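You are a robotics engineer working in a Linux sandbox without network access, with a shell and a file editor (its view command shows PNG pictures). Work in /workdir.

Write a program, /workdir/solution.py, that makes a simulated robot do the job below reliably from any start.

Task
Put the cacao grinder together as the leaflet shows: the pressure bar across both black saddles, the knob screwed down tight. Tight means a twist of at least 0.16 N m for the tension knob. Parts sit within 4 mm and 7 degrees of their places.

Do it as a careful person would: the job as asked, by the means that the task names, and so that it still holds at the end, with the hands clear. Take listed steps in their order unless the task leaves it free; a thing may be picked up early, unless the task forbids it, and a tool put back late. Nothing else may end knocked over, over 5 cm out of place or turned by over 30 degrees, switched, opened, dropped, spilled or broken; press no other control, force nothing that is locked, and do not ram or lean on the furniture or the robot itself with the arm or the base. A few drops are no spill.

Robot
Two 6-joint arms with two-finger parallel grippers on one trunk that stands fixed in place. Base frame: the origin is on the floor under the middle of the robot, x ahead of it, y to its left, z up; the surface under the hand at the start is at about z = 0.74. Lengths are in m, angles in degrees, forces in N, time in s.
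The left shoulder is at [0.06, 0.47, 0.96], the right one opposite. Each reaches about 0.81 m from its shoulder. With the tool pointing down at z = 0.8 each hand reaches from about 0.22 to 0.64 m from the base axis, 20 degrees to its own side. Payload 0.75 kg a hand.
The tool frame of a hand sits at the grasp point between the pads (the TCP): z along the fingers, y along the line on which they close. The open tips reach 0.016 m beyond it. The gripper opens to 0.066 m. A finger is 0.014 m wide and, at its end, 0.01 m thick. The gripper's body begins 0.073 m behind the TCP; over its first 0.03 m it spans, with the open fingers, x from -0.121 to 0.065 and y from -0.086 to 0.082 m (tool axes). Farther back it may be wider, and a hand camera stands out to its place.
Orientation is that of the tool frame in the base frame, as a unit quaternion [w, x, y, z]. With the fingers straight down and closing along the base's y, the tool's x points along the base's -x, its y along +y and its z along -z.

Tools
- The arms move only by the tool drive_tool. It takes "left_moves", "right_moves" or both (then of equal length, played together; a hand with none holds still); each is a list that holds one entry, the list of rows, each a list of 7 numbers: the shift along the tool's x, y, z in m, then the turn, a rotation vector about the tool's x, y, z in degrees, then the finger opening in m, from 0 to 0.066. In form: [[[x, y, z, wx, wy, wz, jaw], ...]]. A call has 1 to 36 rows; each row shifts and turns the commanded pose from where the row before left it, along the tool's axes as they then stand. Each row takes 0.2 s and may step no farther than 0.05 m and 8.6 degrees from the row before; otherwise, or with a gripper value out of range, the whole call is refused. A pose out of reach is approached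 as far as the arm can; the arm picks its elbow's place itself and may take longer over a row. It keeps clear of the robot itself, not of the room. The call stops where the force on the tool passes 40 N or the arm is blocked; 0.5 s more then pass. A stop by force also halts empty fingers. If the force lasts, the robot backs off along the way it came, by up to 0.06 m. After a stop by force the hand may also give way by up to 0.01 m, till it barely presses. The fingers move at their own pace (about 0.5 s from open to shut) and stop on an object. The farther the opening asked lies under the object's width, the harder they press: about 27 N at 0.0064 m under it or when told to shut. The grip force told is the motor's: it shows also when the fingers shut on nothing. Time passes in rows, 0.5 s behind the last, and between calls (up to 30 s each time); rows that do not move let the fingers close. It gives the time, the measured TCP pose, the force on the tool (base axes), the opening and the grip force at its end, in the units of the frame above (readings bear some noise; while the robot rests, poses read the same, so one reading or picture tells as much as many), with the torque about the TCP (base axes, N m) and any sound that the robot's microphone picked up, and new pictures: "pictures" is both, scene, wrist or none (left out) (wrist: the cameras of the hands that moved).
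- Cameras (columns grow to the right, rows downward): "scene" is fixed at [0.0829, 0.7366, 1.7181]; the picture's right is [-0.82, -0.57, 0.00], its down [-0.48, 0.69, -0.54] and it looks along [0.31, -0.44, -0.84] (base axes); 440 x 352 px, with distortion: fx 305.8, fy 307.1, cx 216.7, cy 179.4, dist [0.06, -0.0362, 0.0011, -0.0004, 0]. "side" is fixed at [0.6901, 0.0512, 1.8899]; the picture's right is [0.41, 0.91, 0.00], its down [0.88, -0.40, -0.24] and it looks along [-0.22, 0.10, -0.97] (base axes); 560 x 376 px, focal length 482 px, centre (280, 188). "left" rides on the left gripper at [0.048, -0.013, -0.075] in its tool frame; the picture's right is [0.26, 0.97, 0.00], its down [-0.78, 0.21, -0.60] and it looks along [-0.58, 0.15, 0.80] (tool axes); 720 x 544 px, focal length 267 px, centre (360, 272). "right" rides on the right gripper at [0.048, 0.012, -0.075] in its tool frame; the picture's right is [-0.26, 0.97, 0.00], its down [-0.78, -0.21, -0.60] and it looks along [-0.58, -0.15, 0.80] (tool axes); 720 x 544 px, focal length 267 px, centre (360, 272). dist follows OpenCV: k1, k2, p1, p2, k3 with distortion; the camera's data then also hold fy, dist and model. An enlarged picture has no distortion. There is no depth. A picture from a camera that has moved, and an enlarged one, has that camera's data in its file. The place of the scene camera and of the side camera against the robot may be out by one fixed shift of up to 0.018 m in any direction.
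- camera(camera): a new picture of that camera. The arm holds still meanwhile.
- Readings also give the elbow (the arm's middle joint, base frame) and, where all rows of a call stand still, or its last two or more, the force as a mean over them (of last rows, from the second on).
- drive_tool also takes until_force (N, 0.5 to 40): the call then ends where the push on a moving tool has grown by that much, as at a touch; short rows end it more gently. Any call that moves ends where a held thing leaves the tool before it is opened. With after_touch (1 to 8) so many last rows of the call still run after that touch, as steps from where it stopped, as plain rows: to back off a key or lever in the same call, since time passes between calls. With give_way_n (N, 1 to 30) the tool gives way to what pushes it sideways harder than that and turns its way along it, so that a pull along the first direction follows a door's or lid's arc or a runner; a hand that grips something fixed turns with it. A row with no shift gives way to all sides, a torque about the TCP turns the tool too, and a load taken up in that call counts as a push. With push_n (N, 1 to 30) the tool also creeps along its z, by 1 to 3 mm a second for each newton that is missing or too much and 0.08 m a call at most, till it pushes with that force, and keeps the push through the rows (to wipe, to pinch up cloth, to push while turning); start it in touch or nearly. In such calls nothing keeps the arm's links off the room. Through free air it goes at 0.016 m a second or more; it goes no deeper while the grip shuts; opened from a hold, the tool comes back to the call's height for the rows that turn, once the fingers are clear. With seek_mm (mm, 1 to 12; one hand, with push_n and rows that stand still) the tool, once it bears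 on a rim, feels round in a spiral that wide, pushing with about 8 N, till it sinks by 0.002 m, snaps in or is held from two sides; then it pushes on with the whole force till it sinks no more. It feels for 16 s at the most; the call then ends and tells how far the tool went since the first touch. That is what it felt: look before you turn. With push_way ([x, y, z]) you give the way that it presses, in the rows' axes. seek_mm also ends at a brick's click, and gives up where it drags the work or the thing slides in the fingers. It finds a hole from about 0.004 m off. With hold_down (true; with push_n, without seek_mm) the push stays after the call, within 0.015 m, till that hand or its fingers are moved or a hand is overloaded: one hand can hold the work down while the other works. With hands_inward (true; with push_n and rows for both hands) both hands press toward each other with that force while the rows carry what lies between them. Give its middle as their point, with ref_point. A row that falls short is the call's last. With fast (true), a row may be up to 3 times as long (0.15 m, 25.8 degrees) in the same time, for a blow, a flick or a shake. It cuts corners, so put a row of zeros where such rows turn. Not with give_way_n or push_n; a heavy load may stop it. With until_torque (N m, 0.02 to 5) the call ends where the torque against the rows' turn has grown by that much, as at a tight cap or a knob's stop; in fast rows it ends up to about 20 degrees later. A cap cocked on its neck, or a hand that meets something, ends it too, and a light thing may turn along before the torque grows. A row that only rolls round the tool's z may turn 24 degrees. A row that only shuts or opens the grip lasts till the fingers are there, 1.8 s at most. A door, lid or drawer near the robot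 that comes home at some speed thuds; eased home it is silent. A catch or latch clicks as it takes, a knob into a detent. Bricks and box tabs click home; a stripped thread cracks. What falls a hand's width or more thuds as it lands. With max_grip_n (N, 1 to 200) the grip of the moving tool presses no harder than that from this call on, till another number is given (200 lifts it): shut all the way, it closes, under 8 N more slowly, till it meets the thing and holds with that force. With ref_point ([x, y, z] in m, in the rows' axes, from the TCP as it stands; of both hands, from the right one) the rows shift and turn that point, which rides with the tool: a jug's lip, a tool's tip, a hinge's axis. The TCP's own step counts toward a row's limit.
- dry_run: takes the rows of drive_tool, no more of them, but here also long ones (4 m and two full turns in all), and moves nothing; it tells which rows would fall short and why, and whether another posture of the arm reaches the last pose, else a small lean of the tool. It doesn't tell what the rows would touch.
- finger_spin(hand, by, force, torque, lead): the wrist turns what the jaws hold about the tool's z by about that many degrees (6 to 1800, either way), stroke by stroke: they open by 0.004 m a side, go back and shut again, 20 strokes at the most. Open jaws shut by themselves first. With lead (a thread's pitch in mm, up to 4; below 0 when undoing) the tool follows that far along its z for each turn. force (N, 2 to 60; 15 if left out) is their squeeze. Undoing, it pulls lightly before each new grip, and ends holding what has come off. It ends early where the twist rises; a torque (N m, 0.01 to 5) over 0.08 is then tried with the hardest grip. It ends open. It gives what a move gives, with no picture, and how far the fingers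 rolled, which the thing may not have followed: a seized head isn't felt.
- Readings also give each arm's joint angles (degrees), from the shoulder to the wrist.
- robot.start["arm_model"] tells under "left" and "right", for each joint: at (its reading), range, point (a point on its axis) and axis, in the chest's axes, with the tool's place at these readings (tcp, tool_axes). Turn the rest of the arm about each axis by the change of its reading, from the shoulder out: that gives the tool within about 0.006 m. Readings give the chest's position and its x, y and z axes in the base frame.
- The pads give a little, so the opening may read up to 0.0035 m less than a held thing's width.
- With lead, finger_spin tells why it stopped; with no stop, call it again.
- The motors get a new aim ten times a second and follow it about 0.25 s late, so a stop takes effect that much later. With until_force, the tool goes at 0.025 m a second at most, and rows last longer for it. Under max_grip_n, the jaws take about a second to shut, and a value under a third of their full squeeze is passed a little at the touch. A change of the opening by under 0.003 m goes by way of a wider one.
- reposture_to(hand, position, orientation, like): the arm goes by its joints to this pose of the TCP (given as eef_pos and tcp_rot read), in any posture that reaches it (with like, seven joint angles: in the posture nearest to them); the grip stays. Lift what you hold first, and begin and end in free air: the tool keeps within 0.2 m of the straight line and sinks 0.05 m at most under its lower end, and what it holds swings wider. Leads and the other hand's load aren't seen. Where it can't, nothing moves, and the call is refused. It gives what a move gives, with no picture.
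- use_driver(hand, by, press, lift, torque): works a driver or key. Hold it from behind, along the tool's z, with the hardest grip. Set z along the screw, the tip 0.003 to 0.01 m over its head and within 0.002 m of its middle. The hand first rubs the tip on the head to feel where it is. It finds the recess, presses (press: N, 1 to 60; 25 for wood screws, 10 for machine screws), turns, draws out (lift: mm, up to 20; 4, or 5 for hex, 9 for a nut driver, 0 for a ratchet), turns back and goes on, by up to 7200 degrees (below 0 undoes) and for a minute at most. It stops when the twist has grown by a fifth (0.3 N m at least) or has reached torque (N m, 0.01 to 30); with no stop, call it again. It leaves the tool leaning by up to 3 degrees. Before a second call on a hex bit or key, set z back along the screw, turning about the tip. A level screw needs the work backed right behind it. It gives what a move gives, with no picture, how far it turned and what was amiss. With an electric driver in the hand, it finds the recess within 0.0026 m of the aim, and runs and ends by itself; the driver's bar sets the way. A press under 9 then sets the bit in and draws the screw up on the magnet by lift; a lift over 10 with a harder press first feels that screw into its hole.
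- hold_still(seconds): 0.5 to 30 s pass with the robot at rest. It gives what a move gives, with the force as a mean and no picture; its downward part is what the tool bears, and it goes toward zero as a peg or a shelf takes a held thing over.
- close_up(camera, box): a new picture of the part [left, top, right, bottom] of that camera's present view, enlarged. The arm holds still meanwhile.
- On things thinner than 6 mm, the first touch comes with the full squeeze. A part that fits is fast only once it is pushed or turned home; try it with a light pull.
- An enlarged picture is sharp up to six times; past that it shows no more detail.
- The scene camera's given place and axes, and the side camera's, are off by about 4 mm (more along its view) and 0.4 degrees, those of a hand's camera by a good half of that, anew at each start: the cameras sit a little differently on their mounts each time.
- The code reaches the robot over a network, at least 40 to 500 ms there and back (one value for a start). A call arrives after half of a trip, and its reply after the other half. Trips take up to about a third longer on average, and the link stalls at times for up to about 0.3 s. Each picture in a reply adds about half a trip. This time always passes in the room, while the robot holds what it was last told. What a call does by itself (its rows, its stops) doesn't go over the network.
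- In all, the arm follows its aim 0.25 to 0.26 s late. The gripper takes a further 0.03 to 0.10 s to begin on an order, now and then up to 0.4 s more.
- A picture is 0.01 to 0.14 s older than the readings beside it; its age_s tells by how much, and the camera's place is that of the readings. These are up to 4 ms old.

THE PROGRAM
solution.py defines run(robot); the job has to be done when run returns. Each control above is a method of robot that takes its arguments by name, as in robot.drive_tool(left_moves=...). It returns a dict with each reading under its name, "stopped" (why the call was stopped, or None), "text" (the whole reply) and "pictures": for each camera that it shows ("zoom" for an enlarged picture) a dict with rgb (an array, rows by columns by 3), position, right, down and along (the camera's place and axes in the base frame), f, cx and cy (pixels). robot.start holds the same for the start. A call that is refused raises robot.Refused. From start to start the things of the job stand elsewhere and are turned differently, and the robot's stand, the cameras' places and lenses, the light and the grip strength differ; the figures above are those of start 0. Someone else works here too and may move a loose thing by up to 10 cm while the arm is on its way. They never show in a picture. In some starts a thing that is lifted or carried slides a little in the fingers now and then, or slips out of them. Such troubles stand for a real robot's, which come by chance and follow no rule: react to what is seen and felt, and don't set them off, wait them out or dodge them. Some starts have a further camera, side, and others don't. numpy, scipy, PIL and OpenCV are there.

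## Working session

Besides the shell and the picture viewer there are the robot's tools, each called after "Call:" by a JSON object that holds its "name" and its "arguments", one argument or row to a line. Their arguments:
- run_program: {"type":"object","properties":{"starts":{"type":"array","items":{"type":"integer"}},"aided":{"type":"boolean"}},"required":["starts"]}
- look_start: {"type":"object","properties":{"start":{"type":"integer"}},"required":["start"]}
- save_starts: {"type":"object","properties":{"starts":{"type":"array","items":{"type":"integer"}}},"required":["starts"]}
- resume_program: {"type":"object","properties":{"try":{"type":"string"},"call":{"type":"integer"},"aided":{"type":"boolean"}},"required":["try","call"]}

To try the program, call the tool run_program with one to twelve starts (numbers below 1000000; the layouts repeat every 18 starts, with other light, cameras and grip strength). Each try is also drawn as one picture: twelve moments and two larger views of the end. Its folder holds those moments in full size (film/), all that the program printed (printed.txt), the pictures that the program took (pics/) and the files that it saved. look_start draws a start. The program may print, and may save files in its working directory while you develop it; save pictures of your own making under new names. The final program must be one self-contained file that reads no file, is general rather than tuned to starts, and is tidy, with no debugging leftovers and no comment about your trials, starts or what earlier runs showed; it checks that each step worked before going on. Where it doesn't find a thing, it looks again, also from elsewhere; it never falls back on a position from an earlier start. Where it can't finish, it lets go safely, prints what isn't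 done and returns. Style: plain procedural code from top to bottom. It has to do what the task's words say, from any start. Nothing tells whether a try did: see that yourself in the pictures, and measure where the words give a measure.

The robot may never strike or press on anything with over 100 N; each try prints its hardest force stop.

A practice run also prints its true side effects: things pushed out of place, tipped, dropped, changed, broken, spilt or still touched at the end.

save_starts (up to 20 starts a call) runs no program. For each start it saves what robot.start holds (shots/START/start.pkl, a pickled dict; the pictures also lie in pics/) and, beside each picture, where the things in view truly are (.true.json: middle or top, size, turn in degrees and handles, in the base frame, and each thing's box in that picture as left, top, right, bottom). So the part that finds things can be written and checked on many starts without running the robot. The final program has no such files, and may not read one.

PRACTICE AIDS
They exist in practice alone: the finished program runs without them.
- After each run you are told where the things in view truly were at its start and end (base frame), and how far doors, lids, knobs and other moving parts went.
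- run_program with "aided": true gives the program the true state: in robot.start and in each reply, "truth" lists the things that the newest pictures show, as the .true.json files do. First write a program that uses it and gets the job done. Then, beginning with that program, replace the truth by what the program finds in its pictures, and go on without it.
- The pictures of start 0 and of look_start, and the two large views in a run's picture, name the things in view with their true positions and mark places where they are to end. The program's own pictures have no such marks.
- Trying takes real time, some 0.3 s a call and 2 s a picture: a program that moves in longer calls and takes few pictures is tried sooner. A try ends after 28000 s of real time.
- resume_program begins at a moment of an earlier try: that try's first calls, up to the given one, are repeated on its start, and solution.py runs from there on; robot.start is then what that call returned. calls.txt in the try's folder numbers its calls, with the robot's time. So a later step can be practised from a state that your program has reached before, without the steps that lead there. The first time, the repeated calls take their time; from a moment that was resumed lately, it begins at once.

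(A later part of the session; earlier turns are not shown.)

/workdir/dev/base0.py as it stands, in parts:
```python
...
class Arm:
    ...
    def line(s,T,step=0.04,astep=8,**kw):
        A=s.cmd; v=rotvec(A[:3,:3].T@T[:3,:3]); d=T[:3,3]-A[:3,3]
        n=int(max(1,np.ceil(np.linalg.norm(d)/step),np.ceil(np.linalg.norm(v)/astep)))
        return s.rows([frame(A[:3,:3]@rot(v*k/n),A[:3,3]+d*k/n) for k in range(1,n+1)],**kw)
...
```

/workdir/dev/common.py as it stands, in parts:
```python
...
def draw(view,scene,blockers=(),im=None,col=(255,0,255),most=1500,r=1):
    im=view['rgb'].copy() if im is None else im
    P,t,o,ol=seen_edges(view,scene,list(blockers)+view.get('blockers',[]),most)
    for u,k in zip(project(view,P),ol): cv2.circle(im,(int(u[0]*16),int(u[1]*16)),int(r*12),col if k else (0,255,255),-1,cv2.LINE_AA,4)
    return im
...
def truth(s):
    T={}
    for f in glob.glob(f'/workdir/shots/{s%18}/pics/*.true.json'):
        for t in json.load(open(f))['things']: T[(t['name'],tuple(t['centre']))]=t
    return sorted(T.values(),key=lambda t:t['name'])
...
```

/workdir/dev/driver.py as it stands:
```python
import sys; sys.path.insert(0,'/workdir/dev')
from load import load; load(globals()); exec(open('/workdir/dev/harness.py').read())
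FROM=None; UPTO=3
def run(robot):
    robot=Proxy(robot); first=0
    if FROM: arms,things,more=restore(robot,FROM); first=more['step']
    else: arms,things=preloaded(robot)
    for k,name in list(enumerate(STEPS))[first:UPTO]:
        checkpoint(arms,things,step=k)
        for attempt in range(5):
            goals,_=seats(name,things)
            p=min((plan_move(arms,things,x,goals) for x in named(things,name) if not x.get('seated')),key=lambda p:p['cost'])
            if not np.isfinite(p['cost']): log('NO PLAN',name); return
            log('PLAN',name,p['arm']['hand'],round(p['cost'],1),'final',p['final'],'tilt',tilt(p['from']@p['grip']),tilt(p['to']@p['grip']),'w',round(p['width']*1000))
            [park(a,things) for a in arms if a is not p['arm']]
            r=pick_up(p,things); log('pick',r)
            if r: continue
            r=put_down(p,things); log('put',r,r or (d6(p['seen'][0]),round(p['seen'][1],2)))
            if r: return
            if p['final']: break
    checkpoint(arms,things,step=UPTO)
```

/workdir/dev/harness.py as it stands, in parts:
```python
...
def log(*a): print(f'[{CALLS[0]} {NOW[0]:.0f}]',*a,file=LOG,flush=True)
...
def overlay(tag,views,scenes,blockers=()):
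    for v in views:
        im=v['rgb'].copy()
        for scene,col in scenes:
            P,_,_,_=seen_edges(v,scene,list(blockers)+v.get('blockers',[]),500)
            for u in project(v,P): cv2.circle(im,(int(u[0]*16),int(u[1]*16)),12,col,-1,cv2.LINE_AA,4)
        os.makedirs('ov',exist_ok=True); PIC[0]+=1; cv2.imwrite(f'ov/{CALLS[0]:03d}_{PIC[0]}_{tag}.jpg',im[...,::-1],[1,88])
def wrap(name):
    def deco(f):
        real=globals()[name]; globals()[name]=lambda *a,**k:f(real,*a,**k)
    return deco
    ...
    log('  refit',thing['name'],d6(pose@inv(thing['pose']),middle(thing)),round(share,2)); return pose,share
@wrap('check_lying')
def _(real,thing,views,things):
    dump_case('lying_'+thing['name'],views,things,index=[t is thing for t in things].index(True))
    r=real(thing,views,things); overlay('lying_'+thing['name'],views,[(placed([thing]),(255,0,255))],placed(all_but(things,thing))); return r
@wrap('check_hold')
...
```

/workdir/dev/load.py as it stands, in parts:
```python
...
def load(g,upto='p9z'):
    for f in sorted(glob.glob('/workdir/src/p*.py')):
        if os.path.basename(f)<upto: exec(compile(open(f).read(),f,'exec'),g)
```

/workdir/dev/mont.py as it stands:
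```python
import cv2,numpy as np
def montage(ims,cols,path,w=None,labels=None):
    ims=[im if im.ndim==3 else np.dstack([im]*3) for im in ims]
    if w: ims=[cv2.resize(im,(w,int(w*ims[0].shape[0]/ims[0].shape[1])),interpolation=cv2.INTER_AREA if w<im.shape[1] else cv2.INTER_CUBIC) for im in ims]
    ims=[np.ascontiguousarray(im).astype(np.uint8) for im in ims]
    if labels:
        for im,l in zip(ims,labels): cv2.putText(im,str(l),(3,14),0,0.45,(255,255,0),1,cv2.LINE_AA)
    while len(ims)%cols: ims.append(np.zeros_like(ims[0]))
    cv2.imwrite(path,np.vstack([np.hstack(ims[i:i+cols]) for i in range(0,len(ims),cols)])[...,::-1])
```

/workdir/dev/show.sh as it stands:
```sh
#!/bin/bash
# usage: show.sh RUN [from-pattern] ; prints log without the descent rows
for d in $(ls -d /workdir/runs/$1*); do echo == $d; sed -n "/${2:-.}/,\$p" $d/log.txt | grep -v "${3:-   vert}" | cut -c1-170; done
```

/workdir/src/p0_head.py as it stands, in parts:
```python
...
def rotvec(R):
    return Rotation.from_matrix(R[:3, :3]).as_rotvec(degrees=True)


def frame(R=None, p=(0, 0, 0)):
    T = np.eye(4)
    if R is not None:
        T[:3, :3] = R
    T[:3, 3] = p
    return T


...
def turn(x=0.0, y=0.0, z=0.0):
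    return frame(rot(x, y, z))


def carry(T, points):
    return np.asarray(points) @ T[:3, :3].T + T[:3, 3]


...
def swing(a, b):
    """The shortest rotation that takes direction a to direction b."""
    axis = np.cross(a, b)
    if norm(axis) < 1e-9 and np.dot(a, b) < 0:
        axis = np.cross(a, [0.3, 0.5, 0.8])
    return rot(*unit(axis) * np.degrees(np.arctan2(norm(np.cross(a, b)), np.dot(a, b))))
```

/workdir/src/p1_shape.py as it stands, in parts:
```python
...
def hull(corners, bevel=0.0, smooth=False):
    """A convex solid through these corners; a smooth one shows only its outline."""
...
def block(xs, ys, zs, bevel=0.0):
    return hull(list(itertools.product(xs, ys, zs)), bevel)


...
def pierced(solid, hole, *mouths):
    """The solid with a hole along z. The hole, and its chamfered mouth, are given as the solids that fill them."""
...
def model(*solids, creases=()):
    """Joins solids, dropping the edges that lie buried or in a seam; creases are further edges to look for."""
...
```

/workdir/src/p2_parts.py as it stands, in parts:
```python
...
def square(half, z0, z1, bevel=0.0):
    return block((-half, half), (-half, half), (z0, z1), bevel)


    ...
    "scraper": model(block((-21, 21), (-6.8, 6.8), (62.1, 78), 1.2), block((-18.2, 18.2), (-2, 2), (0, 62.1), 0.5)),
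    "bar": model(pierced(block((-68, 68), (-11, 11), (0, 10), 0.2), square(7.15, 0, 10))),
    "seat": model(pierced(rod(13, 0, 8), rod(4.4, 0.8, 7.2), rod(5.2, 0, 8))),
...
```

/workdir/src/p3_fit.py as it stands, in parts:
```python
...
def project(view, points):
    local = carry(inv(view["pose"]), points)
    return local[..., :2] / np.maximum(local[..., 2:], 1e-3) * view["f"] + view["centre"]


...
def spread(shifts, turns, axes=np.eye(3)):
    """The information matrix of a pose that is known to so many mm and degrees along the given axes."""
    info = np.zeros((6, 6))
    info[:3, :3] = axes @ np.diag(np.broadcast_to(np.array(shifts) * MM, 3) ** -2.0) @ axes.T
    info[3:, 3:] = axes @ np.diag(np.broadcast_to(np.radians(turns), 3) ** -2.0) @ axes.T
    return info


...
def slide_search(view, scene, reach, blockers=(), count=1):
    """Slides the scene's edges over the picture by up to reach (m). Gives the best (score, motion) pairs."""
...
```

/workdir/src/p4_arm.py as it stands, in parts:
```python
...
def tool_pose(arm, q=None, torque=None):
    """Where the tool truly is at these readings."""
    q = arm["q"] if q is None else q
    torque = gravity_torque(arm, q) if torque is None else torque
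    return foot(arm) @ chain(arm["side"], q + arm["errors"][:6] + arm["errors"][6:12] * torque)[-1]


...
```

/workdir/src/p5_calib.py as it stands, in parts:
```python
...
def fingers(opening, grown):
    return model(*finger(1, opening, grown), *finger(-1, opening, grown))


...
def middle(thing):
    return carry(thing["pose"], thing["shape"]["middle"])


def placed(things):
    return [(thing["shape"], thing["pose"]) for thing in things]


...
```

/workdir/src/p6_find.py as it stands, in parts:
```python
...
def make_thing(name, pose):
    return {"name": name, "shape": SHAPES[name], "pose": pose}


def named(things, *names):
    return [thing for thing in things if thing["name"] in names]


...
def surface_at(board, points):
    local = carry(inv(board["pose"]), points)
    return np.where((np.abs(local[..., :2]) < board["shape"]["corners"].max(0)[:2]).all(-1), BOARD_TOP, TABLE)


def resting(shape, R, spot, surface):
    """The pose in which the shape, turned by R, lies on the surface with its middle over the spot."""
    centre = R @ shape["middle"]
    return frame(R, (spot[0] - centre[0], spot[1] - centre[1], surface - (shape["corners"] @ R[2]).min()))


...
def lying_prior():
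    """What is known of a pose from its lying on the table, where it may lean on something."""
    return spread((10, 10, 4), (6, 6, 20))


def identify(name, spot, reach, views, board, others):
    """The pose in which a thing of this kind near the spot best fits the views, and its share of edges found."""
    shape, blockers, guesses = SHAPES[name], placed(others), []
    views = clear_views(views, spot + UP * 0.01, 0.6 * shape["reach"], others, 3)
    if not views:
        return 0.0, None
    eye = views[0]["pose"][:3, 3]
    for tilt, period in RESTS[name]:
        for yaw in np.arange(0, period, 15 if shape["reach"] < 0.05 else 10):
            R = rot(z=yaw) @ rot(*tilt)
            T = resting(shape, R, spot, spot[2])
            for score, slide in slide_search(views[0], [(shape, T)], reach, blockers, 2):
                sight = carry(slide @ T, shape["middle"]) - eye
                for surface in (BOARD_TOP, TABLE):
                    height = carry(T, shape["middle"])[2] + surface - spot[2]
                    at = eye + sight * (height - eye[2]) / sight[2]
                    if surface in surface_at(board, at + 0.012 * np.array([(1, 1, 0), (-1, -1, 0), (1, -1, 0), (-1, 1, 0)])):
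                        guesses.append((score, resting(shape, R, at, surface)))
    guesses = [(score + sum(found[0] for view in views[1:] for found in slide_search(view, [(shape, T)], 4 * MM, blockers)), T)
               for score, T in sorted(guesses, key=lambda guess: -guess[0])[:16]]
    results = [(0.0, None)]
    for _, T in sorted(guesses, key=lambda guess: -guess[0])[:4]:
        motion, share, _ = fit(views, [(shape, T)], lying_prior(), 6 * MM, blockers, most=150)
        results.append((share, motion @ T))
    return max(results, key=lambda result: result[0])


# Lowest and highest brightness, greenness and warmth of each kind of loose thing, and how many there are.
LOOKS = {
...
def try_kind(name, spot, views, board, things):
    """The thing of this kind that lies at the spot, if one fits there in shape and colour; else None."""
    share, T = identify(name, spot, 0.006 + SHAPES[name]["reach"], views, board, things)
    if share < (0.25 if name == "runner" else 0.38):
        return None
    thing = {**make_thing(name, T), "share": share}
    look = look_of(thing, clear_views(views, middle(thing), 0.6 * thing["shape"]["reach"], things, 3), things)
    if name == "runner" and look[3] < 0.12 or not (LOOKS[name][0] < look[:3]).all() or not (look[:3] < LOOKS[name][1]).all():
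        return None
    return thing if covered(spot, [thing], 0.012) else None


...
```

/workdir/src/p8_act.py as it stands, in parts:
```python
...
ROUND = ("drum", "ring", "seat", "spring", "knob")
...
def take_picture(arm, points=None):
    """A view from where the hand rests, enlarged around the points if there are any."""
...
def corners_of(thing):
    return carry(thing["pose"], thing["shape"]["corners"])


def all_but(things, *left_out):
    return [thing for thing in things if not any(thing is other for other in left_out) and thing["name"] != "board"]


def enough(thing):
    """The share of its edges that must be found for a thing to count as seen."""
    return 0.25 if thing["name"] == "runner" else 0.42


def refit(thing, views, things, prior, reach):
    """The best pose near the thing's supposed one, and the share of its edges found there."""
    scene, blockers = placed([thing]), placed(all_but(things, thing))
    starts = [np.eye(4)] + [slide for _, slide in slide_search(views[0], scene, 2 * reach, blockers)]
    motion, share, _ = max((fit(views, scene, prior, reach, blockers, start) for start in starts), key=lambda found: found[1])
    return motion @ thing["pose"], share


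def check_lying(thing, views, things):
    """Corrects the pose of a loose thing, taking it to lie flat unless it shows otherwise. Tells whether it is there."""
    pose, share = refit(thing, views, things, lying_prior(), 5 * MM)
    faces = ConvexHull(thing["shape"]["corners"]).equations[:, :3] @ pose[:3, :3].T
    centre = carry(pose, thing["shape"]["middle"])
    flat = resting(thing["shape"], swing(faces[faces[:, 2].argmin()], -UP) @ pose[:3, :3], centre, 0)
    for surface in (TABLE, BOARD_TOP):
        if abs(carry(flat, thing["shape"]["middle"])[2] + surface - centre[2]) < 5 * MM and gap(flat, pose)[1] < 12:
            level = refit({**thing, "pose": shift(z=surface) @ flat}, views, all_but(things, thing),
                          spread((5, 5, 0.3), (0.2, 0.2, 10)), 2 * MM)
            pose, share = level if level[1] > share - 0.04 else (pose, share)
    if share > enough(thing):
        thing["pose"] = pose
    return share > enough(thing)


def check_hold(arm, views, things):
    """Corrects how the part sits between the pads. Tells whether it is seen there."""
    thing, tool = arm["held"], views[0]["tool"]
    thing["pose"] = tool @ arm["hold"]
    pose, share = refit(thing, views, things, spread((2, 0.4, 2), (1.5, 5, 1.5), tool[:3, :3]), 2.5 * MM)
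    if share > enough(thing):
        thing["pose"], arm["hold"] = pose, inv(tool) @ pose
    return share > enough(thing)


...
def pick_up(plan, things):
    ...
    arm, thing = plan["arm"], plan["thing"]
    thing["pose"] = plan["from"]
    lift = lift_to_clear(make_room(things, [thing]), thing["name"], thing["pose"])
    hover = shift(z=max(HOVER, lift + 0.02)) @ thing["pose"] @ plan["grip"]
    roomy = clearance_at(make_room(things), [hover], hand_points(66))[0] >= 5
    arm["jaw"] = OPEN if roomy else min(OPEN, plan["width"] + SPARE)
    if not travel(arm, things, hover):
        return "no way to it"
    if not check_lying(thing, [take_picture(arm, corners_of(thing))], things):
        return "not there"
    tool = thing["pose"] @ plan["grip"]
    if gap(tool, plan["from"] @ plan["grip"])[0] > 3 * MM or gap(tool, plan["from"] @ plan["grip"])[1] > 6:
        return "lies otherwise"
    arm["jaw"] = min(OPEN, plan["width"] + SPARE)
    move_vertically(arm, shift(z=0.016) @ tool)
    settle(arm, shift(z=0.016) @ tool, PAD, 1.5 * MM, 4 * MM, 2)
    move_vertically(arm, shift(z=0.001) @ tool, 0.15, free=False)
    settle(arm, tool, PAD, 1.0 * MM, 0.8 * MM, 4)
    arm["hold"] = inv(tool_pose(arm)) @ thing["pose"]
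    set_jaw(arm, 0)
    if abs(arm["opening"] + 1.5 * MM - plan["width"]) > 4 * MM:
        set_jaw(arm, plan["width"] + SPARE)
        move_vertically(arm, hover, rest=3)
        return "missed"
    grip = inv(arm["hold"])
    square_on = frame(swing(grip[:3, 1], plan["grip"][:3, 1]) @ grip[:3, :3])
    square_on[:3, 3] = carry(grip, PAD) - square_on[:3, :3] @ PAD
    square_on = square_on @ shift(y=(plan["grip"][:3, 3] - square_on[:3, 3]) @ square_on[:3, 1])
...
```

View /workdir/pics/a.jpg

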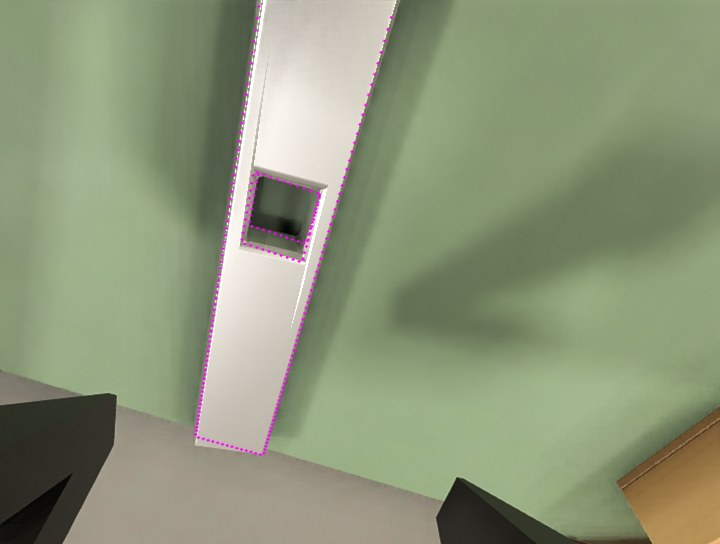

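```bash
cd /workdir; cat >> dev/common.py <<'EOF'

def case(path):
    V,things,more=pickle.load(open(glob.glob('/workdir/runs/'+path+'*')[0],'rb'))
    for t in things: t.setdefault('shape',SHAPES.get(t['name']))
    views=[{**v,'rgb':cv2.imdecode(v['jpg'],1),'blurred':{},'blockers':[(fingers(round(v['opening']/MM),1.0),v['tool'])]} for v in V]
    return views,things,more
def d6(T,p=None):
    p=np.zeros(3) if p is None else p
    return f'{((carry(T,p)-p)*1000).round(1)} {rotvec(T).round(1)}'
def rectify(view,T,z,xs,ys,px=0.1):
    X,Y=np.meshgrid(np.arange(*xs,px),np.arange(*ys,px)); P=carry(T,np.dstack([X,Y,0*X+z])*MM); u=project(view,P).astype(np.float32)
    im=cv2.remap(view['rgb'],u[...,0],u[...,1],cv2.INTER_CUBIC)
    for x in range(int(xs[0]),int(xs[1])): cv2.line(im,(int((x-xs[0])/px),0),(int((x-xs[0])/px),14 if x%5==0 else 6),(255,0,0) if x else (0,0,255),1)
    for y in range(int(ys[0]),int(ys[1])): cv2.line(im,(0,int((y-ys[0])/px)),(14 if y%5==0 else 6,int((y-ys[0])/px)),(255,0,0) if y else (0,0,255),1)
    return im
EOF
cd dev; python3 - <<'EOF'
from common import *
views,things,m=case('023_start13/cases/254'); t=things[m['index']]
pose,share=refit(t,views,things,spread((5,5,.1),(.1,.1,10)),5*MM); print(d6(pose@inv(t['pose']),middle(t)),share,pose[2])
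z=10 if pose[2,2]>0 else 0
a=rectify(views[0],pose,z,(-76,76),(-16,16),0.11); b=rectify(views[0],pose,z,(-16,16),(-14,14),0.05)
im=np.zeros((a.shape[0]+b.shape[0],a.shape[1],3),np.uint8); im[:a.shape[0]]=a; im[a.shape[0]:,:b.shape[1]]=b
d=draw(views[0],[(t['shape'],pose)]); im[a.shape[0]:a.shape[0]+544,650:1370]=d
cv2.imwrite('../pics/a.png',im[...,::-1])
EOF
```

```text
[-0.8  1.4  0. ] [ 0.  -0.   0.2] 0.423649514620263 [0.01  0.145 0.989 0.756]
```

View /workdir/pics/a.png

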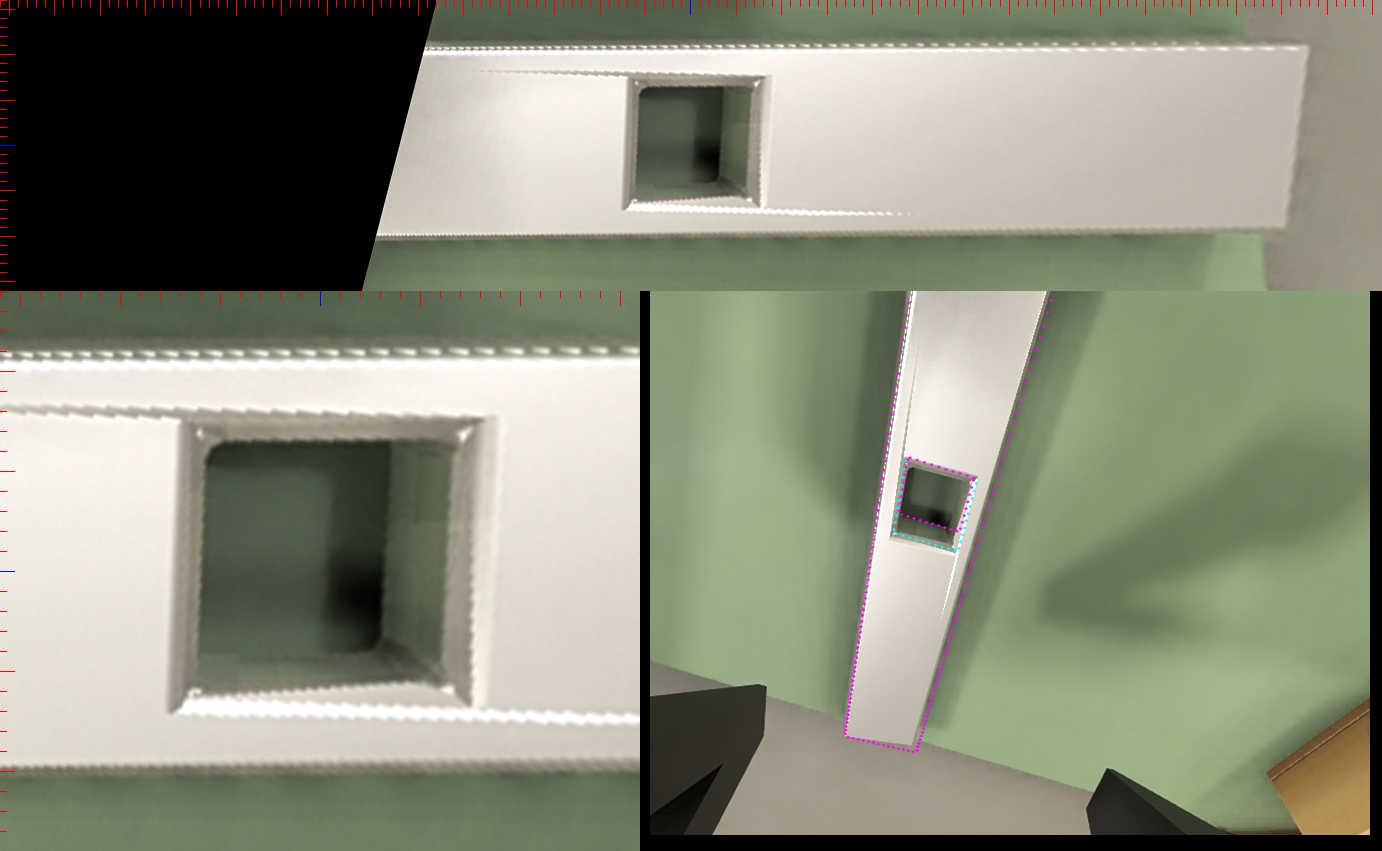

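```bash
cd /workdir; python3 - <<'EOF'
p='src/p2_parts.py'; s=open(p).read()
s=s.replace('''(0, 10), 0.2), square(7.15, 0, 10)))''','''(0, 10), 0.2), square(6.3, 1.3, 8.7), square(7.6, 0, 10)))''')
open(p,'w').write(s)
p='src/p6_find.py'; s=open(p).read()
s=s.replace('''def identify(name,''','''def laid_flat(shape, T, board):
    """The pose close to T in which the shape lies flat on the board or the table; None if there is none."""
    faces = ConvexHull(shape["corners"]).equations[:, :3] @ T[:3, :3].T
    R, centre = swing(faces[faces[:, 2].argmin()], -UP) @ T[:3, :3], carry(T, shape["middle"])
    flat = resting(shape, R, centre, surface_at(board, centre))
    return flat if abs(carry(flat, shape["middle"])[2] - centre[2]) < 7 * MM and gap(flat, T)[1] < 15 else None


def fit_lying(shape, T, views, board, blockers, reach):
    """The share of edges found and the pose in which a loose thing is seen; it lies flat unless it clearly doesn't."""
    results = []
    for pose, prior, bonus in ((T, lying_prior(), 0), (None, spread((8, 8, 1), (0.5, 0.5, 15)), 0.07)):
        pose = laid_flat(shape, results[0][2], board) if pose is None else pose
        if pose is not None:
            slides = [np.eye(4)] + [slide for _, slide in slide_search(views[0], [(shape, pose)], 2 * reach, blockers)]
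            for slide in slides:
                motion, share, _ = fit(views, [(shape, pose)], prior, reach, blockers, slide)
                results.append((share + bonus, share, motion @ pose))
            results.sort(key=lambda result: -result[0])
    return results[0][1:]


def put_at(thing, T, board):
    """Sets the thing's pose, exactly on its surface if it lies on one."""
    flat = laid_flat(thing["shape"], T, board)
    on_surface = flat is not None and gap(flat, T)[0] < 3.5 * MM and gap(flat, T)[1] < 2.5
    thing["pose"] = flat if on_surface else T


def identify(name,''')
s=s.replace('''    return max(results, key=lambda result: result[0])


# Lowest''','''    share, T = max(results, key=lambda result: result[0])
    return fit_lying(shape, T, views, board, blockers, 3 * MM) if share > 0.2 else (share, T)


# Lowest''')
s=s.replace('''    thing = {**make_thing(name, T), "share": share}
''','''    thing = {**make_thing(name, T), "share": share}
    put_at(thing, T, board)
''')
open(p,'w').write(s)
p='src/p8_act.py'; s=open(p).read()
a=s.index('def check_lying'); b=s.index('def check_hold')
s=s[:a]+'''def check_lying(thing, views, things):
    """Corrects the pose of a loose thing. Gives the pose in which this camera sees it, or None."""
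    board = named(things, "board")[0]
    share, seen = fit_lying(thing["shape"], thing["pose"], views, board, placed(all_but(things, thing)), 5 * MM)
    if share < enough(thing):
        return None
    put_at(thing, seen, board)
    return seen


'''+s[b:]
s=s.replace('''    if not check_lying(thing, [take_picture(arm, corners_of(thing))], things):
        return "not there"
    tool = thing["pose"] @ plan["grip"]
    if gap(tool, plan["from"] @ plan["grip"])[0] > 3 * MM or gap(tool, plan["from"] @ plan["grip"])[1] > 6:
        return "lies otherwise"
''','''    seen = check_lying(thing, [take_picture(arm, corners_of(thing))], things)
    if seen is None:
        return "not there"
    if thing["name"] in ROUND + ("runner",) and thing["name"] != "knob":
        seen = seen @ turn(z=rotvec(inv(seen) @ plan["from"])[2])
    tool = seen @ plan["grip"]
    if gap(tool, plan["from"] @ plan["grip"])[0] > 4 * MM or gap(tool, plan["from"] @ plan["grip"])[1] > 6:
        return "lies otherwise"
''')
s=s.replace('''    arm["hold"] = inv(tool_pose(arm)) @ thing["pose"]
    set_jaw''','''    arm["hold"] = inv(tool_pose(arm)) @ seen
    set_jaw''')
open(p,'w').write(s)
p='dev/harness.py'; s=open(p).read()
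s=s.replace('''    r=real(thing,views,things); overlay('lying_'+thing['name'],views,[(placed([thing]),(255,0,255))]''','''    T=thing['pose']; r=real(thing,views,things)
    if r is not None: log('  lying',thing['name'],d6(r@inv(T),middle(thing)),'vs flat',d6(r@inv(thing['pose']),middle(thing)),round(LAST['share'],2))
    overlay('lying_'+thing['name'],views,[([(thing['shape'],T if r is None else r)],(255,0,255))]''')
s=s.replace('''@wrap('check_lying')''','''@wrap('fit_lying')
def _(real,*a):
    r=real(*a); LAST['share']=r[0]; return r
@wrap('check_lying')''')
open(p,'w').write(s)
EOF
cd dev; python3 - <<'EOF'
from common import *
for c in sorted(glob.glob('/workdir/runs/02*/cases/*lying*')+glob.glob('/workdir/runs/018*/cases/*lying*')):
    views,things,m=case(c[14:]); t=things[m['index']]; T=t['pose']; t0=time.time()
    sh,seen=fit_lying(t['shape'],T,views,named(things,'board')[0],placed(all_but(things,t)),5*MM); put_at(t,seen,named(things,'board')[0])
    print(c[14:25],t['name'],round(sh,2),d6(seen@inv(T),middle(t)),'vs flat',d6(seen@inv(t['pose']),middle(t)),round(time.time()-t0,2))
EOF
cd ..; sed "s#^FROM=.*#FROM='/workdir/runs/022_start13/cp/252.pkl'; UPTO=13#; s#first=more\['step'\]#first=9#" dev/driver.py > solution.py
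```

```text
018_start12 drum 0.71 [0.2 0.2 0.9] [ 0.  -0.1  2.4] vs flat [-0.   0.   0.9] [ 0.  -0.1 -0. ] 0.16
018_start12 ring 0.85 [ 0.9 -0.   1.2] [-0.8  0.5  0.4] vs flat [-0.   0.   1.2] [-0.8  0.5 -0. ] 0.17
018_start12 cradle 0.73 [ 0.1 -0.   0.3] [ 0.1 -0.1 -0. ] vs flat [0.  0.  0.3] [ 0.1 -0.1  0. ] 0.16
018_start13 drum 0.64 [ 0.3  0.5 -0.1] [-0.2  0.2  3.7] vs flat [-0.  -0.  -0.1] [-0.2  0.2 -0. ] 0.17
018_start13 ring 0.81 [ 1.5 -0.3  1.5] [0.3 0.4 1.7] vs flat [0.  0.  1.5] [ 0.2  0.4 -0. ] 0.15
018_start13 cradle 0.74 [-0.7  0.2  0.2] [0.  0.1 0. ] vs flat [-0.   0.   0.2] [0.  0.1 0. ] 0.15
020_start12 cradle 0.74 [0.  0.  0.2] [ 0.1 -0.1 -0. ] vs flat [0.  0.  0.2] [ 0.1 -0.1  0. ] 0.13
021_start13 runner 0.48 [ 0.4 -0.2 -0.8] [2.5 1.7 0.1] vs flat [ 0.  -0.  -0.8] [ 0.1 -0.1  0. ] 0.11
021_start13 runner 0.49 [ 1.   0.5 -0.5] [-1.9 -2.3  1.7] vs flat [ 0.   0.  -0.5] [ 0.1 -0.1  0. ] 0.16
021_start13 saddle 0.7 [-0.6  0.1 -0.1] [-0.3 -0.2 -0.2] vs flat [-0.  -0.  -0.1] [-0.3 -0.2 -0. ] 0.13
021_start13 saddle 0.83 [-0.1  0.1  0.5] [ 0.1 -0.2  0.3] vs flat [0.  0.  0.5] [ 0.1 -0.2  0. ] 0.13
022_start13 saddle 0.72 [-0.   0.2  0.5] [0.6 0.1 0.5] vs flat [0.  0.  0.5] [ 0.6  0.2 -0. ] 0.12
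022_start13 scraper 0.7 [ 0.6 -0.5 -0.6] [-0.   0.   0.1] vs flat [ 0.  -0.  -0.6] [-0.  0. -0.] 0.13
022_start13 scraper 0.73 [ 0.2 -1.1  0.5] [-0.   0.1 -0.1] vs flat [0.  0.  0.5] [-0.   0.1  0. ] 0.13
023_start13 bar 0.72 [-0.8 -1.4 -5.5] [-2.5  6.8 -0.2] vs flat [ 0.   0.  -3.4] [-1.5 -1.5  0. ] 0.11
```

Call:
{"name": "resume_program", "arguments": {
  "try": "022_start13",
  "call": 252,
  "aided": true
}}

```text
start 13: the program ran to its end; ended at 406 s after 2 calls; force stops 0; side effects: none; picture: runs/024_start13/film.png
truly, at the start (base frame, m): grinder base middle [0.467, 0.265, 0.858], turned -90.0 degrees; grinder drum middle [0.451, 0.489, 0.79], turned 175.0 degrees; thrust ring middle [0.315, 0.441, 0.758], turned 176.0 degrees; runner cradle middle [0.479, 0.033, 0.783], turned -177.0 degrees; stone runner middle [0.301, 0.671, 0.78], turned 49.0 degrees; runner saddle middle [0.361, 0.099, 0.773], turned -46.0 degrees; drum scraper middle [0.519, -0.162, 0.757], turned -64.0 degrees; spring seat middle [0.288, 0.167, 0.758], turned 176.0 degrees; stone runner middle [0.393, 0.667, 0.78], turned 39.0 degrees; runner saddle middle [0.395, -0.093, 0.773], turned -6.0 degrees; drum scraper middle [0.569, -0.177, 0.779], turned 150.0 degrees; spring seat middle [0.299, 0.215, 0.758], turned -159.0 degrees; pressure bar middle [0.316, -0.084, 0.759], turned -78.0 degrees; pressure spring middle [0.288, 0.091, 0.764], turned 125.0 degrees; tension knob middle [0.604, 0.192, 0.766], turned -9.0 degrees; green cutting board middle [0.427, 0.265, 0.747], turned -90.0 degrees
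truly, at the end (base frame, m): grinder base middle [0.467, 0.265, 0.858], turned -90.0 degrees; grinder drum middle [0.467, 0.266, 0.864], turned 175.0 degrees; runner cradle middle [0.467, 0.265, 0.874], turned -89.0 degrees; stone runner middle [0.469, 0.214, 0.866], turned 91.0 degrees; runner saddle middle [0.467, 0.316, 0.889], turned -89.0 degrees; drum scraper middle [0.518, -0.162, 0.757], turned -64.0 degrees; spring seat middle [0.288, 0.167, 0.758], turned 176.0 degrees; stone runner middle [0.466, 0.317, 0.866], turned -89.0 degrees; runner saddle middle [0.468, 0.215, 0.889], turned -89.0 degrees; drum scraper middle [0.405, 0.264, 0.881], turned 1.0 degrees; spring seat middle [0.299, 0.215, 0.758], turned -159.0 degrees; pressure bar middle [0.316, -0.084, 0.759], turned -78.0 degrees; pressure spring middle [0.288, 0.091, 0.764], turned 125.0 degrees; tension knob middle [0.604, 0.192, 0.766], turned -9.0 degrees; scraper holder middle [0.514, -0.095, 0.774], turned -90.0 degrees; green cutting board middle [0.427, 0.265, 0.747], turned -90.0 degrees
```

```bash
cd /workdir; dev/show.sh 024 . '   vert\|jaw 66\|travel'
```

```text
== /workdir/runs/024_start13
[252 0] CHECKPOINT 252 {'step': 9}
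[252 0] PLAN bar left 3.1 final True tilt -18 -15 w 22
[254 406]   lying bar [-1.1 -1.9 -5.8] [-2.8  6.9 -0.3] vs flat [0. 0. 0.] [ 0.  0. -0.] 0.71
[254 406] pick lies otherwise
[254 406] NO PLAN bar
```

```bash
cd /workdir/dev; python3 - <<'EOF'
from common import *
seen=set()
for t in truth(13):
    if t['name'] not in seen: seen.add(t['name']); print(t['name'],t.get('size'),t['centre'],t['yaw'])
views,things,m=case('024_start13/cases/254'); t=things[m['index']]; b=named(things,'board')[0]
F=laid_flat(t['shape'],t['pose'],b)
mo,share,_=fit(views,[(t['shape'],F)],spread((5,5,.05),(.05,.05,10)),4*MM); pose=mo@F; print(share)
sh,seen=fit_lying(t['shape'],t['pose'],views,b,[],5*MM)
a=rectify(views[0],pose,10,(-40,76),(-16,16),0.085)
im=np.zeros((a.shape[0]+544,1440,3),np.uint8); im[:a.shape[0],:a.shape[1]]=a
im[a.shape[0]:,:720]=draw(views[0],[(t['shape'],pose)]); im[a.shape[0]:,720:]=draw(views[0],[(t['shape'],seen)])
cv2.imwrite('../pics/a.png',im[...,::-1])
EOF
```

```text
drum scraper [0.042, 0.014, 0.078] [0.519, -0.162, 0.757] -64.0
green cutting board [0.84, 0.36, 0.014] [0.427, 0.265, 0.747] -90.0
grinder base [0.2, 0.201, 0.208] [0.467, 0.265, 0.858] -90.0
grinder drum [0.19, 0.19, 0.072] [0.451, 0.489, 0.79] 175.0
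pressure bar [0.136, 0.022, 0.01] [0.316, -0.084, 0.759] -78.0
pressure spring [0.019, 0.018, 0.02] [0.288, 0.091, 0.764] 125.0
runner cradle [0.155, 0.172, 0.059] [0.479, 0.033, 0.783] -177.0
runner saddle [0.053, 0.016, 0.038] [0.361, 0.099, 0.773] -46.0
spring seat [0.026, 0.026, 0.008] [0.288, 0.167, 0.758] 176.0
stone runner [0.053, 0.052, 0.052] [0.301, 0.671, 0.78] 49.0
tension knob [0.038, 0.036, 0.025] [0.604, 0.192, 0.766] -9.0
thrust ring [0.032, 0.032, 0.008] [0.315, 0.441, 0.758] 176.0
0.453868772949942
```

View /workdir/pics/a.png

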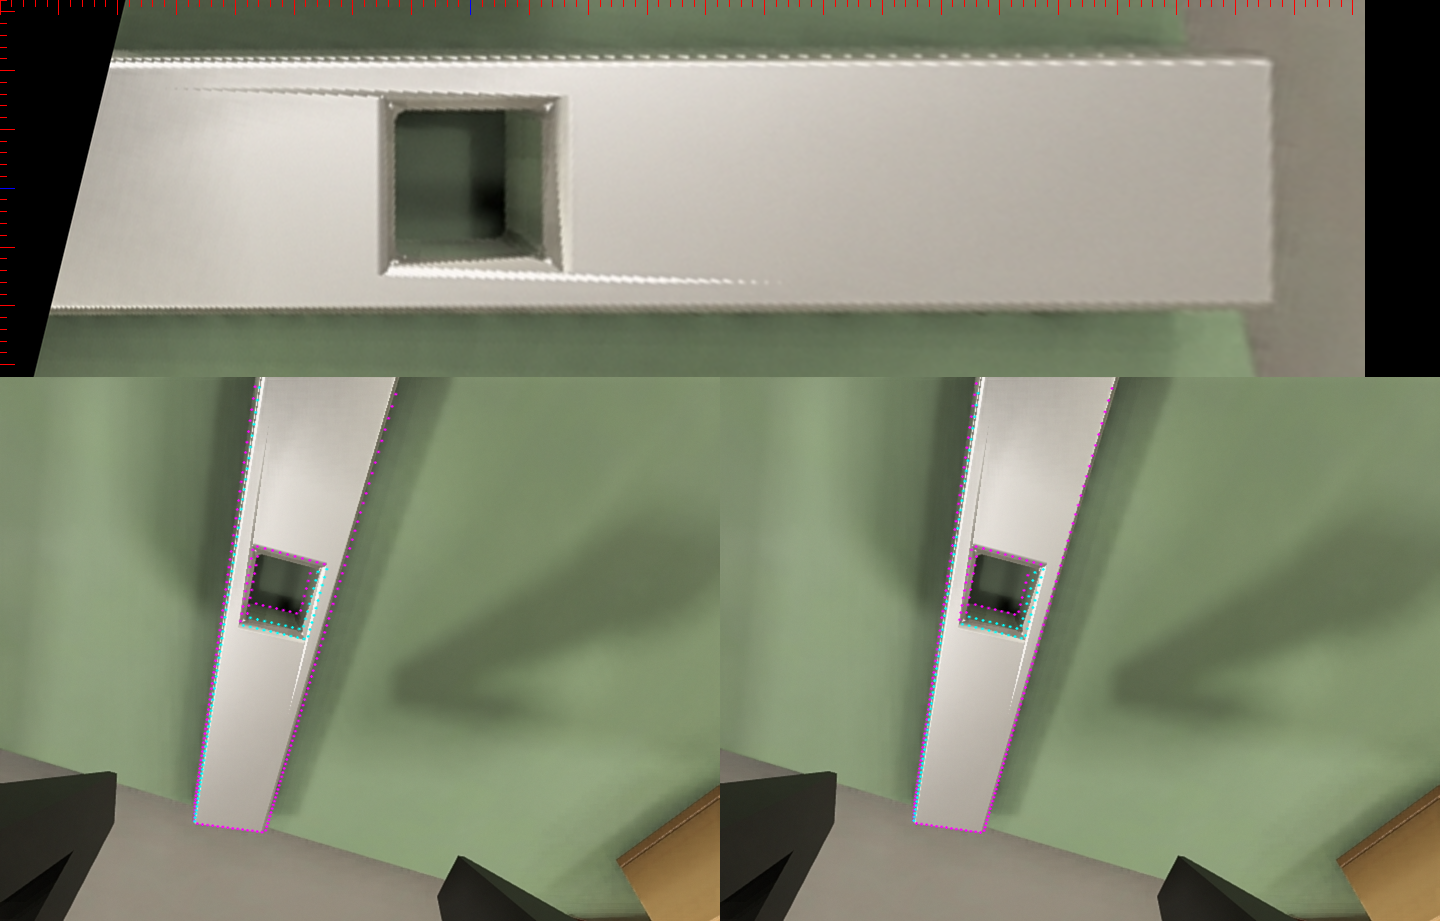

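```bash
cd /workdir; python3 - <<'EOF'
p='src/p2_parts.py'; s=open(p).read()
s=s.replace('''    "bar": model(pierced(block((-68, 68), (-11, 11), (0, 10), 0.2), square(6.3, 1.3, 8.7), square(7.6, 0, 10))),''',
'''    "bar": model(pierced(hull([(x, k * y, z) for x in (-68, 68) for k in (1, -1) for y, z in ((10.25, 0), (11, 0.75), (11, 9.25), (10.25, 10))]),
                         square(6.3, 1.3, 8.7), square(7.6, 0, 10))),''')
open(p,'w').write(s)
p='src/p6_find.py'; s=open(p).read()
a=s.index('def put_at'); b=s.index('def identify')
s=s[:a]+'''def put_at(thing, T, board):
    """Sets the thing's pose, exactly on its surface if it lies on one."""
    flat = laid_flat(thing["shape"], T, board)
    askew = 10 if thing["name"] == "runner" else 4.5
    thing["pose"] = flat if flat is not None and gap(flat, T)[1] < askew else T


'''+s[b:]
s=s.replace('''centre[2]) < 7 * MM and gap''','''centre[2]) < 6 * MM and gap''')
open(p,'w').write(s)
p='src/p8_act.py'; s=open(p).read()
s=s.replace('''    put_at(thing, seen, board)
    return seen
''','''    put_at(thing, seen, board)
    centre = carry(seen, thing["shape"]["middle"])
    sight, off = centre - views[0]["pose"][:3, 3], centre[2] - middle(thing)[2]
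    along_sight = sight / sight[2] * (np.clip(off, -1.5 * MM, 1.5 * MM) - off)
    return frame(p=along_sight + off * UP) @ thing["pose"]
''')
open(p,'w').write(s)
EOF
cd dev; python3 - <<'EOF'
from common import *
for c in sorted(glob.glob('/workdir/runs/02*/cases/*lying_bar*')):
    views,things,m=case(c[14:]); t=things[m['index']]; T=t['pose']; t0=time.time()
    sh,seen=fit_lying(t['shape'],T,views,named(things,'board')[0],placed(all_but(things,t)),5*MM); put_at(t,seen,named(things,'board')[0])
    print(c[14:25],t['name'],round(sh,2),d6(seen@inv(T),middle(t)),'vs flat',d6(seen@inv(t['pose']),middle(t)),round(time.time()-t0,2))
EOF
```

```text
023_start13 bar 0.62 [-1.3  0.3 -1.8] [-0.4  5.3 -0.1] vs flat [-0.   0.   0.3] [ 0.6 -3.  -0. ] 0.1
024_start13 bar 0.62 [-1.4  0.1 -1.7] [-0.5  5.4 -0.1] vs flat [ 0.  -0.   0.4] [ 0.6 -2.9 -0. ] 0.08
```

Call:
{"name": "resume_program", "arguments": {
  "try": "022_start13",
  "call": 252,
  "aided": true
}}

```text
start 13: the program ran to its end; ended at 552 s after 98 calls; force stops 0; side effects: none; picture: runs/025_start13/film.png
truly, at the start (base frame, m): grinder base middle [0.467, 0.265, 0.858], turned -90.0 degrees; grinder drum middle [0.451, 0.489, 0.79], turned 175.0 degrees; thrust ring middle [0.315, 0.441, 0.758], turned 176.0 degrees; runner cradle middle [0.479, 0.033, 0.783], turned -177.0 degrees; stone runner middle [0.301, 0.671, 0.78], turned 49.0 degrees; runner saddle middle [0.361, 0.099, 0.773], turned -46.0 degrees; drum scraper middle [0.519, -0.162, 0.757], turned -64.0 degrees; spring seat middle [0.288, 0.167, 0.758], turned 176.0 degrees; stone runner middle [0.393, 0.667, 0.78], turned 39.0 degrees; runner saddle middle [0.395, -0.093, 0.773], turned -6.0 degrees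; drum scraper middle [0.569, -0.177, 0.779], turned 150.0 degrees; spring seat middle [0.299, 0.215, 0.758], turned -159.0 degrees; pressure bar middle [0.316, -0.084, 0.759], turned -78.0 degrees; pressure spring middle [0.288, 0.091, 0.764], turned 125.0 degrees; tension knob middle [0.604, 0.192, 0.766], turned -9.0 degrees; green cutting board middle [0.427, 0.265, 0.747], turned -90.0 degrees
truly, at the end (base frame, m): grinder base middle [0.467, 0.265, 0.858], turned -90.0 degrees; grinder drum middle [0.467, 0.266, 0.864], turned 175.0 degrees; runner cradle middle [0.467, 0.265, 0.874], turned -89.0 degrees; stone runner middle [0.469, 0.214, 0.866], turned 92.0 degrees; runner saddle middle [0.466, 0.316, 0.889], turned -88.0 degrees; drum scraper middle [0.518, -0.162, 0.757], turned -64.0 degrees; spring seat middle [0.467, 0.266, 0.95], turned 163.0 degrees; stone runner middle [0.466, 0.317, 0.866], turned -89.0 degrees; runner saddle middle [0.469, 0.215, 0.889], turned -88.0 degrees; drum scraper middle [0.405, 0.263, 0.881], turned 1.0 degrees; spring seat middle [0.467, 0.265, 0.922], turned -67.0 degrees; pressure bar middle [0.467, 0.265, 0.913], turned 93.0 degrees; pressure spring middle [0.468, 0.266, 0.936], turned 18.0 degrees; tension knob middle [0.604, 0.192, 0.766], turned -9.0 degrees; green cutting board middle [0.427, 0.265, 0.747], turned -90.0 degrees; grinder leaflet middle [0.798, 0.182, 0.873], turned -94.0 degrees
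```

```bash
cd /workdir; dev/show.sh 025 . '   vert\|jaw 66\|travel'
```

```text
== /workdir/runs/025_start13
[252 0] CHECKPOINT 252 {'step': 9}
[252 0] PLAN bar left 3.1 final True tilt -18 -15 w 22
[254 406]   lying bar [-1.5  0.2 -1.5] [-1.1  8.3 -0.1] vs flat [0.  0.  0.5] [-0.  0. -0.] 0.63
[254 406] pick lies otherwise
[254 406] PLAN bar left 2.3 final True tilt -15 -15 w 22
[256 408]   lying bar [ 0.3 -0.8 -0.6] [-0.  -0.   0.1] vs flat [ 0.   0.  -0.6] [ 0. -0. -0.] 0.72
[259 412]   settle [-1.9  0.4  0.1] -> [-0.4  1.3 -0.2] [ 0.1 -0.2  0.3] 2
[263 417]   settle [ 1.  -0.   0.5] -> [ 0.2 -0.2  0.5] [ 0.1  0.  -0.2] 3
[264 418]   jaw 0 21.4 32.7
[265 420] pick None
[268 430]   refit bar [ 0.2 -1.3  2.2] [-0.7 -0.1  0.1] 0.61
[268 430]   hold change (tool axes) [ 0.7 -0.2 -2.5] [ 0.1  0.7 -0.2] True
[269 430]   carrier base [-0.   0.2  0.3] [-0.  0. -0.] True
[273 435]   settle [ 0.  -0.3 -4.2] -> [-0.6 -0.   2.6] [-0.5 -0.2  0.1] 3
[280 444]   lower [-0.  -0.3  1.  -0.4 -0.2 -0.4] F [3.6, -2.5, 4.2]
[281 445]   jaw 31.0 31.6 0.0
[284 448]   refit bar [-0.2 -0.4 -1.2] [-0.4  0.6 -0.5] 0.66
[284 448] put None ('[-0.4  0.2 -1.2] [ 0.6  0.4 -0.5]', np.float64(0.66))
[284 448] CHECKPOINT 284 {'step': 10}
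[284 448] PLAN seat left 2.9 final True tilt 0 0 w 26
[287 459]   lying seat [ 0.4 -0.5  1.5] [ 0.   0.  -1.5] vs flat [-0.  -0.   1.5] [0. 0. 0.] 0.88
[289 462]   settle [ 0.2 -2.3  1.6] -> [ 1.  -0.3 -0.6] [0.2 0.2 0.4] 1
[292 466]   settle [ 1.2 -0.2  1.7] -> [-0.2 -0.4  0.2] [0.1 0.1 0.3] 2
[293 467]   jaw 0 24.5 33.4
[294 469] pick None
[296 475]   refit seat [ 0.1 -0.2 -0. ] [ 0.1 -0.6  0. ] 0.92
[296 475]   hold change (tool axes) [-0.2 -0.1  0. ] [-0.4 -0.5 -0. ] True
[297 475]   carrier base [-0.1 -0.1  0. ] [ 0.1 -0.2  0.1] True
[301 480]   settle [2.  0.3 1.9] -> [ 0.5 -0.5 -1.9] [ 0.1 -0.1 -0. ] 3
[306 486]   lower [-0.1  0.3  1.3 -0.3 -0.3 -0. ] F [4.2, -3.0, 5.1]
[307 487]   jaw 35.0 35.6 0.1
[310 490]   refit seat [-0.2  0.1 -2.2] [ 0.2 -0.7  0.2] 0.93
[310 490] put None ('[ 0.3 -0.   2.2] [-0.5 -0.5 -0.2]', np.float64(0.93))
[310 490] CHECKPOINT 310 {'step': 11}
[310 490] PLAN spring left 0.8 final True tilt 0 0 w 18
[312 496]   lying spring [-0.1 -0.2 -0.1] [-0.  -0.   0.9] vs flat [ 0.  -0.  -0.1] [0. 0. 0.] 0.47
[313 498]   settle [ 0.8 -1.   1. ] -> [ 0.8 -1.   1. ] [-0.  -0.  -0.1] 0
[315 501]   settle [ 0.8 -1.   0.5] -> [ 0.  -0.2  0.2] [ 0.3  0.3 -0. ] 1
[316 502]   jaw 0 17.6 33.0
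[317 504] pick None
[319 510]   refit spring [-0.2  0.1  1. ] [-3.2 -1.1  0.1] 0.64
[319 510]   hold change (tool axes) [-0.2 -0.1 -1. ] [-1.9 -2.8 -0.1] True
[320 510]   carrier base [0.3 0.1 0.1] [-0.   0.1  0. ] True
[322 514]   settle [0.8 0.5 2.9] -> [ 0.4  0.4 -1.5] [-0.2  0.1  0. ] 1
[327 519]   lower [ 1.   0.4  0.6 -0.1 -0.2 -0. ] F [3.5, -0.5, 3.9]
[328 520]   jaw 27.4 27.6 0.1
[331 524]   refit spring [ 1.2  0.9 -2.7] [ 1.3 -0.1  0.1] 0.66
[331 524] put None ('[1.  1.  2.7] [ 0.3  1.3 -0.1]', np.float64(0.66))
[331 524] CHECKPOINT 331 {'step': 12}
[331 524] PLAN seat left 2.1 final True tilt 0 0 w 26
[333 528]   lying seat [-0.2 -0.2  1.5] [0.  0.  1.6] vs flat [-0.   0.   1.5] [ 0.  0. -0.] 0.92
[334 530]   settle [ 0.3 -1.1 -0.3] -> [ 0.3 -1.1 -0.3] [-0.2 -0.2  0.2] 0
[335 532]   settle [-0.4 -0.1  0.2] -> [-0.4 -0.1  0.2] [0.2 0.1 0. ] 0
[336 533]   jaw 0 24.6 33.0
[337 535] pick None
[339 539]   refit seat [-0.2  0.1  0.4] [-0.5  0.  -0. ] 0.86
[339 539]   hold change (tool axes) [-0.2 -0.1 -0.4] [-0.5 -0.1 -0. ] True
[340 539]   carrier base [ 0.7 -0.   0.3] [-0.  0.  0.] True
[344 544]   settle [1.4 0.7 1.1] -> [ 0.8 -1.4 -1.5] [-0.1 -0.2 -0.1] 3
[346 548]   lower [-0.8  0.6 -0.5 -0.1 -0.2 -0. ] F [-1.7, 1.3, 1.1]
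[347 549]   jaw 35.0 35.2 0.1
[350 552]   refit seat [-0.6  0.7 -2.8] [-0.2 -0.  -0.2] 0.87
[350 552] put None ('[-0.6 -0.7  2.8] [-0.2  0.   0.2]', np.float64(0.87))
[350 552] CHECKPOINT 350 {'step': 13}
```

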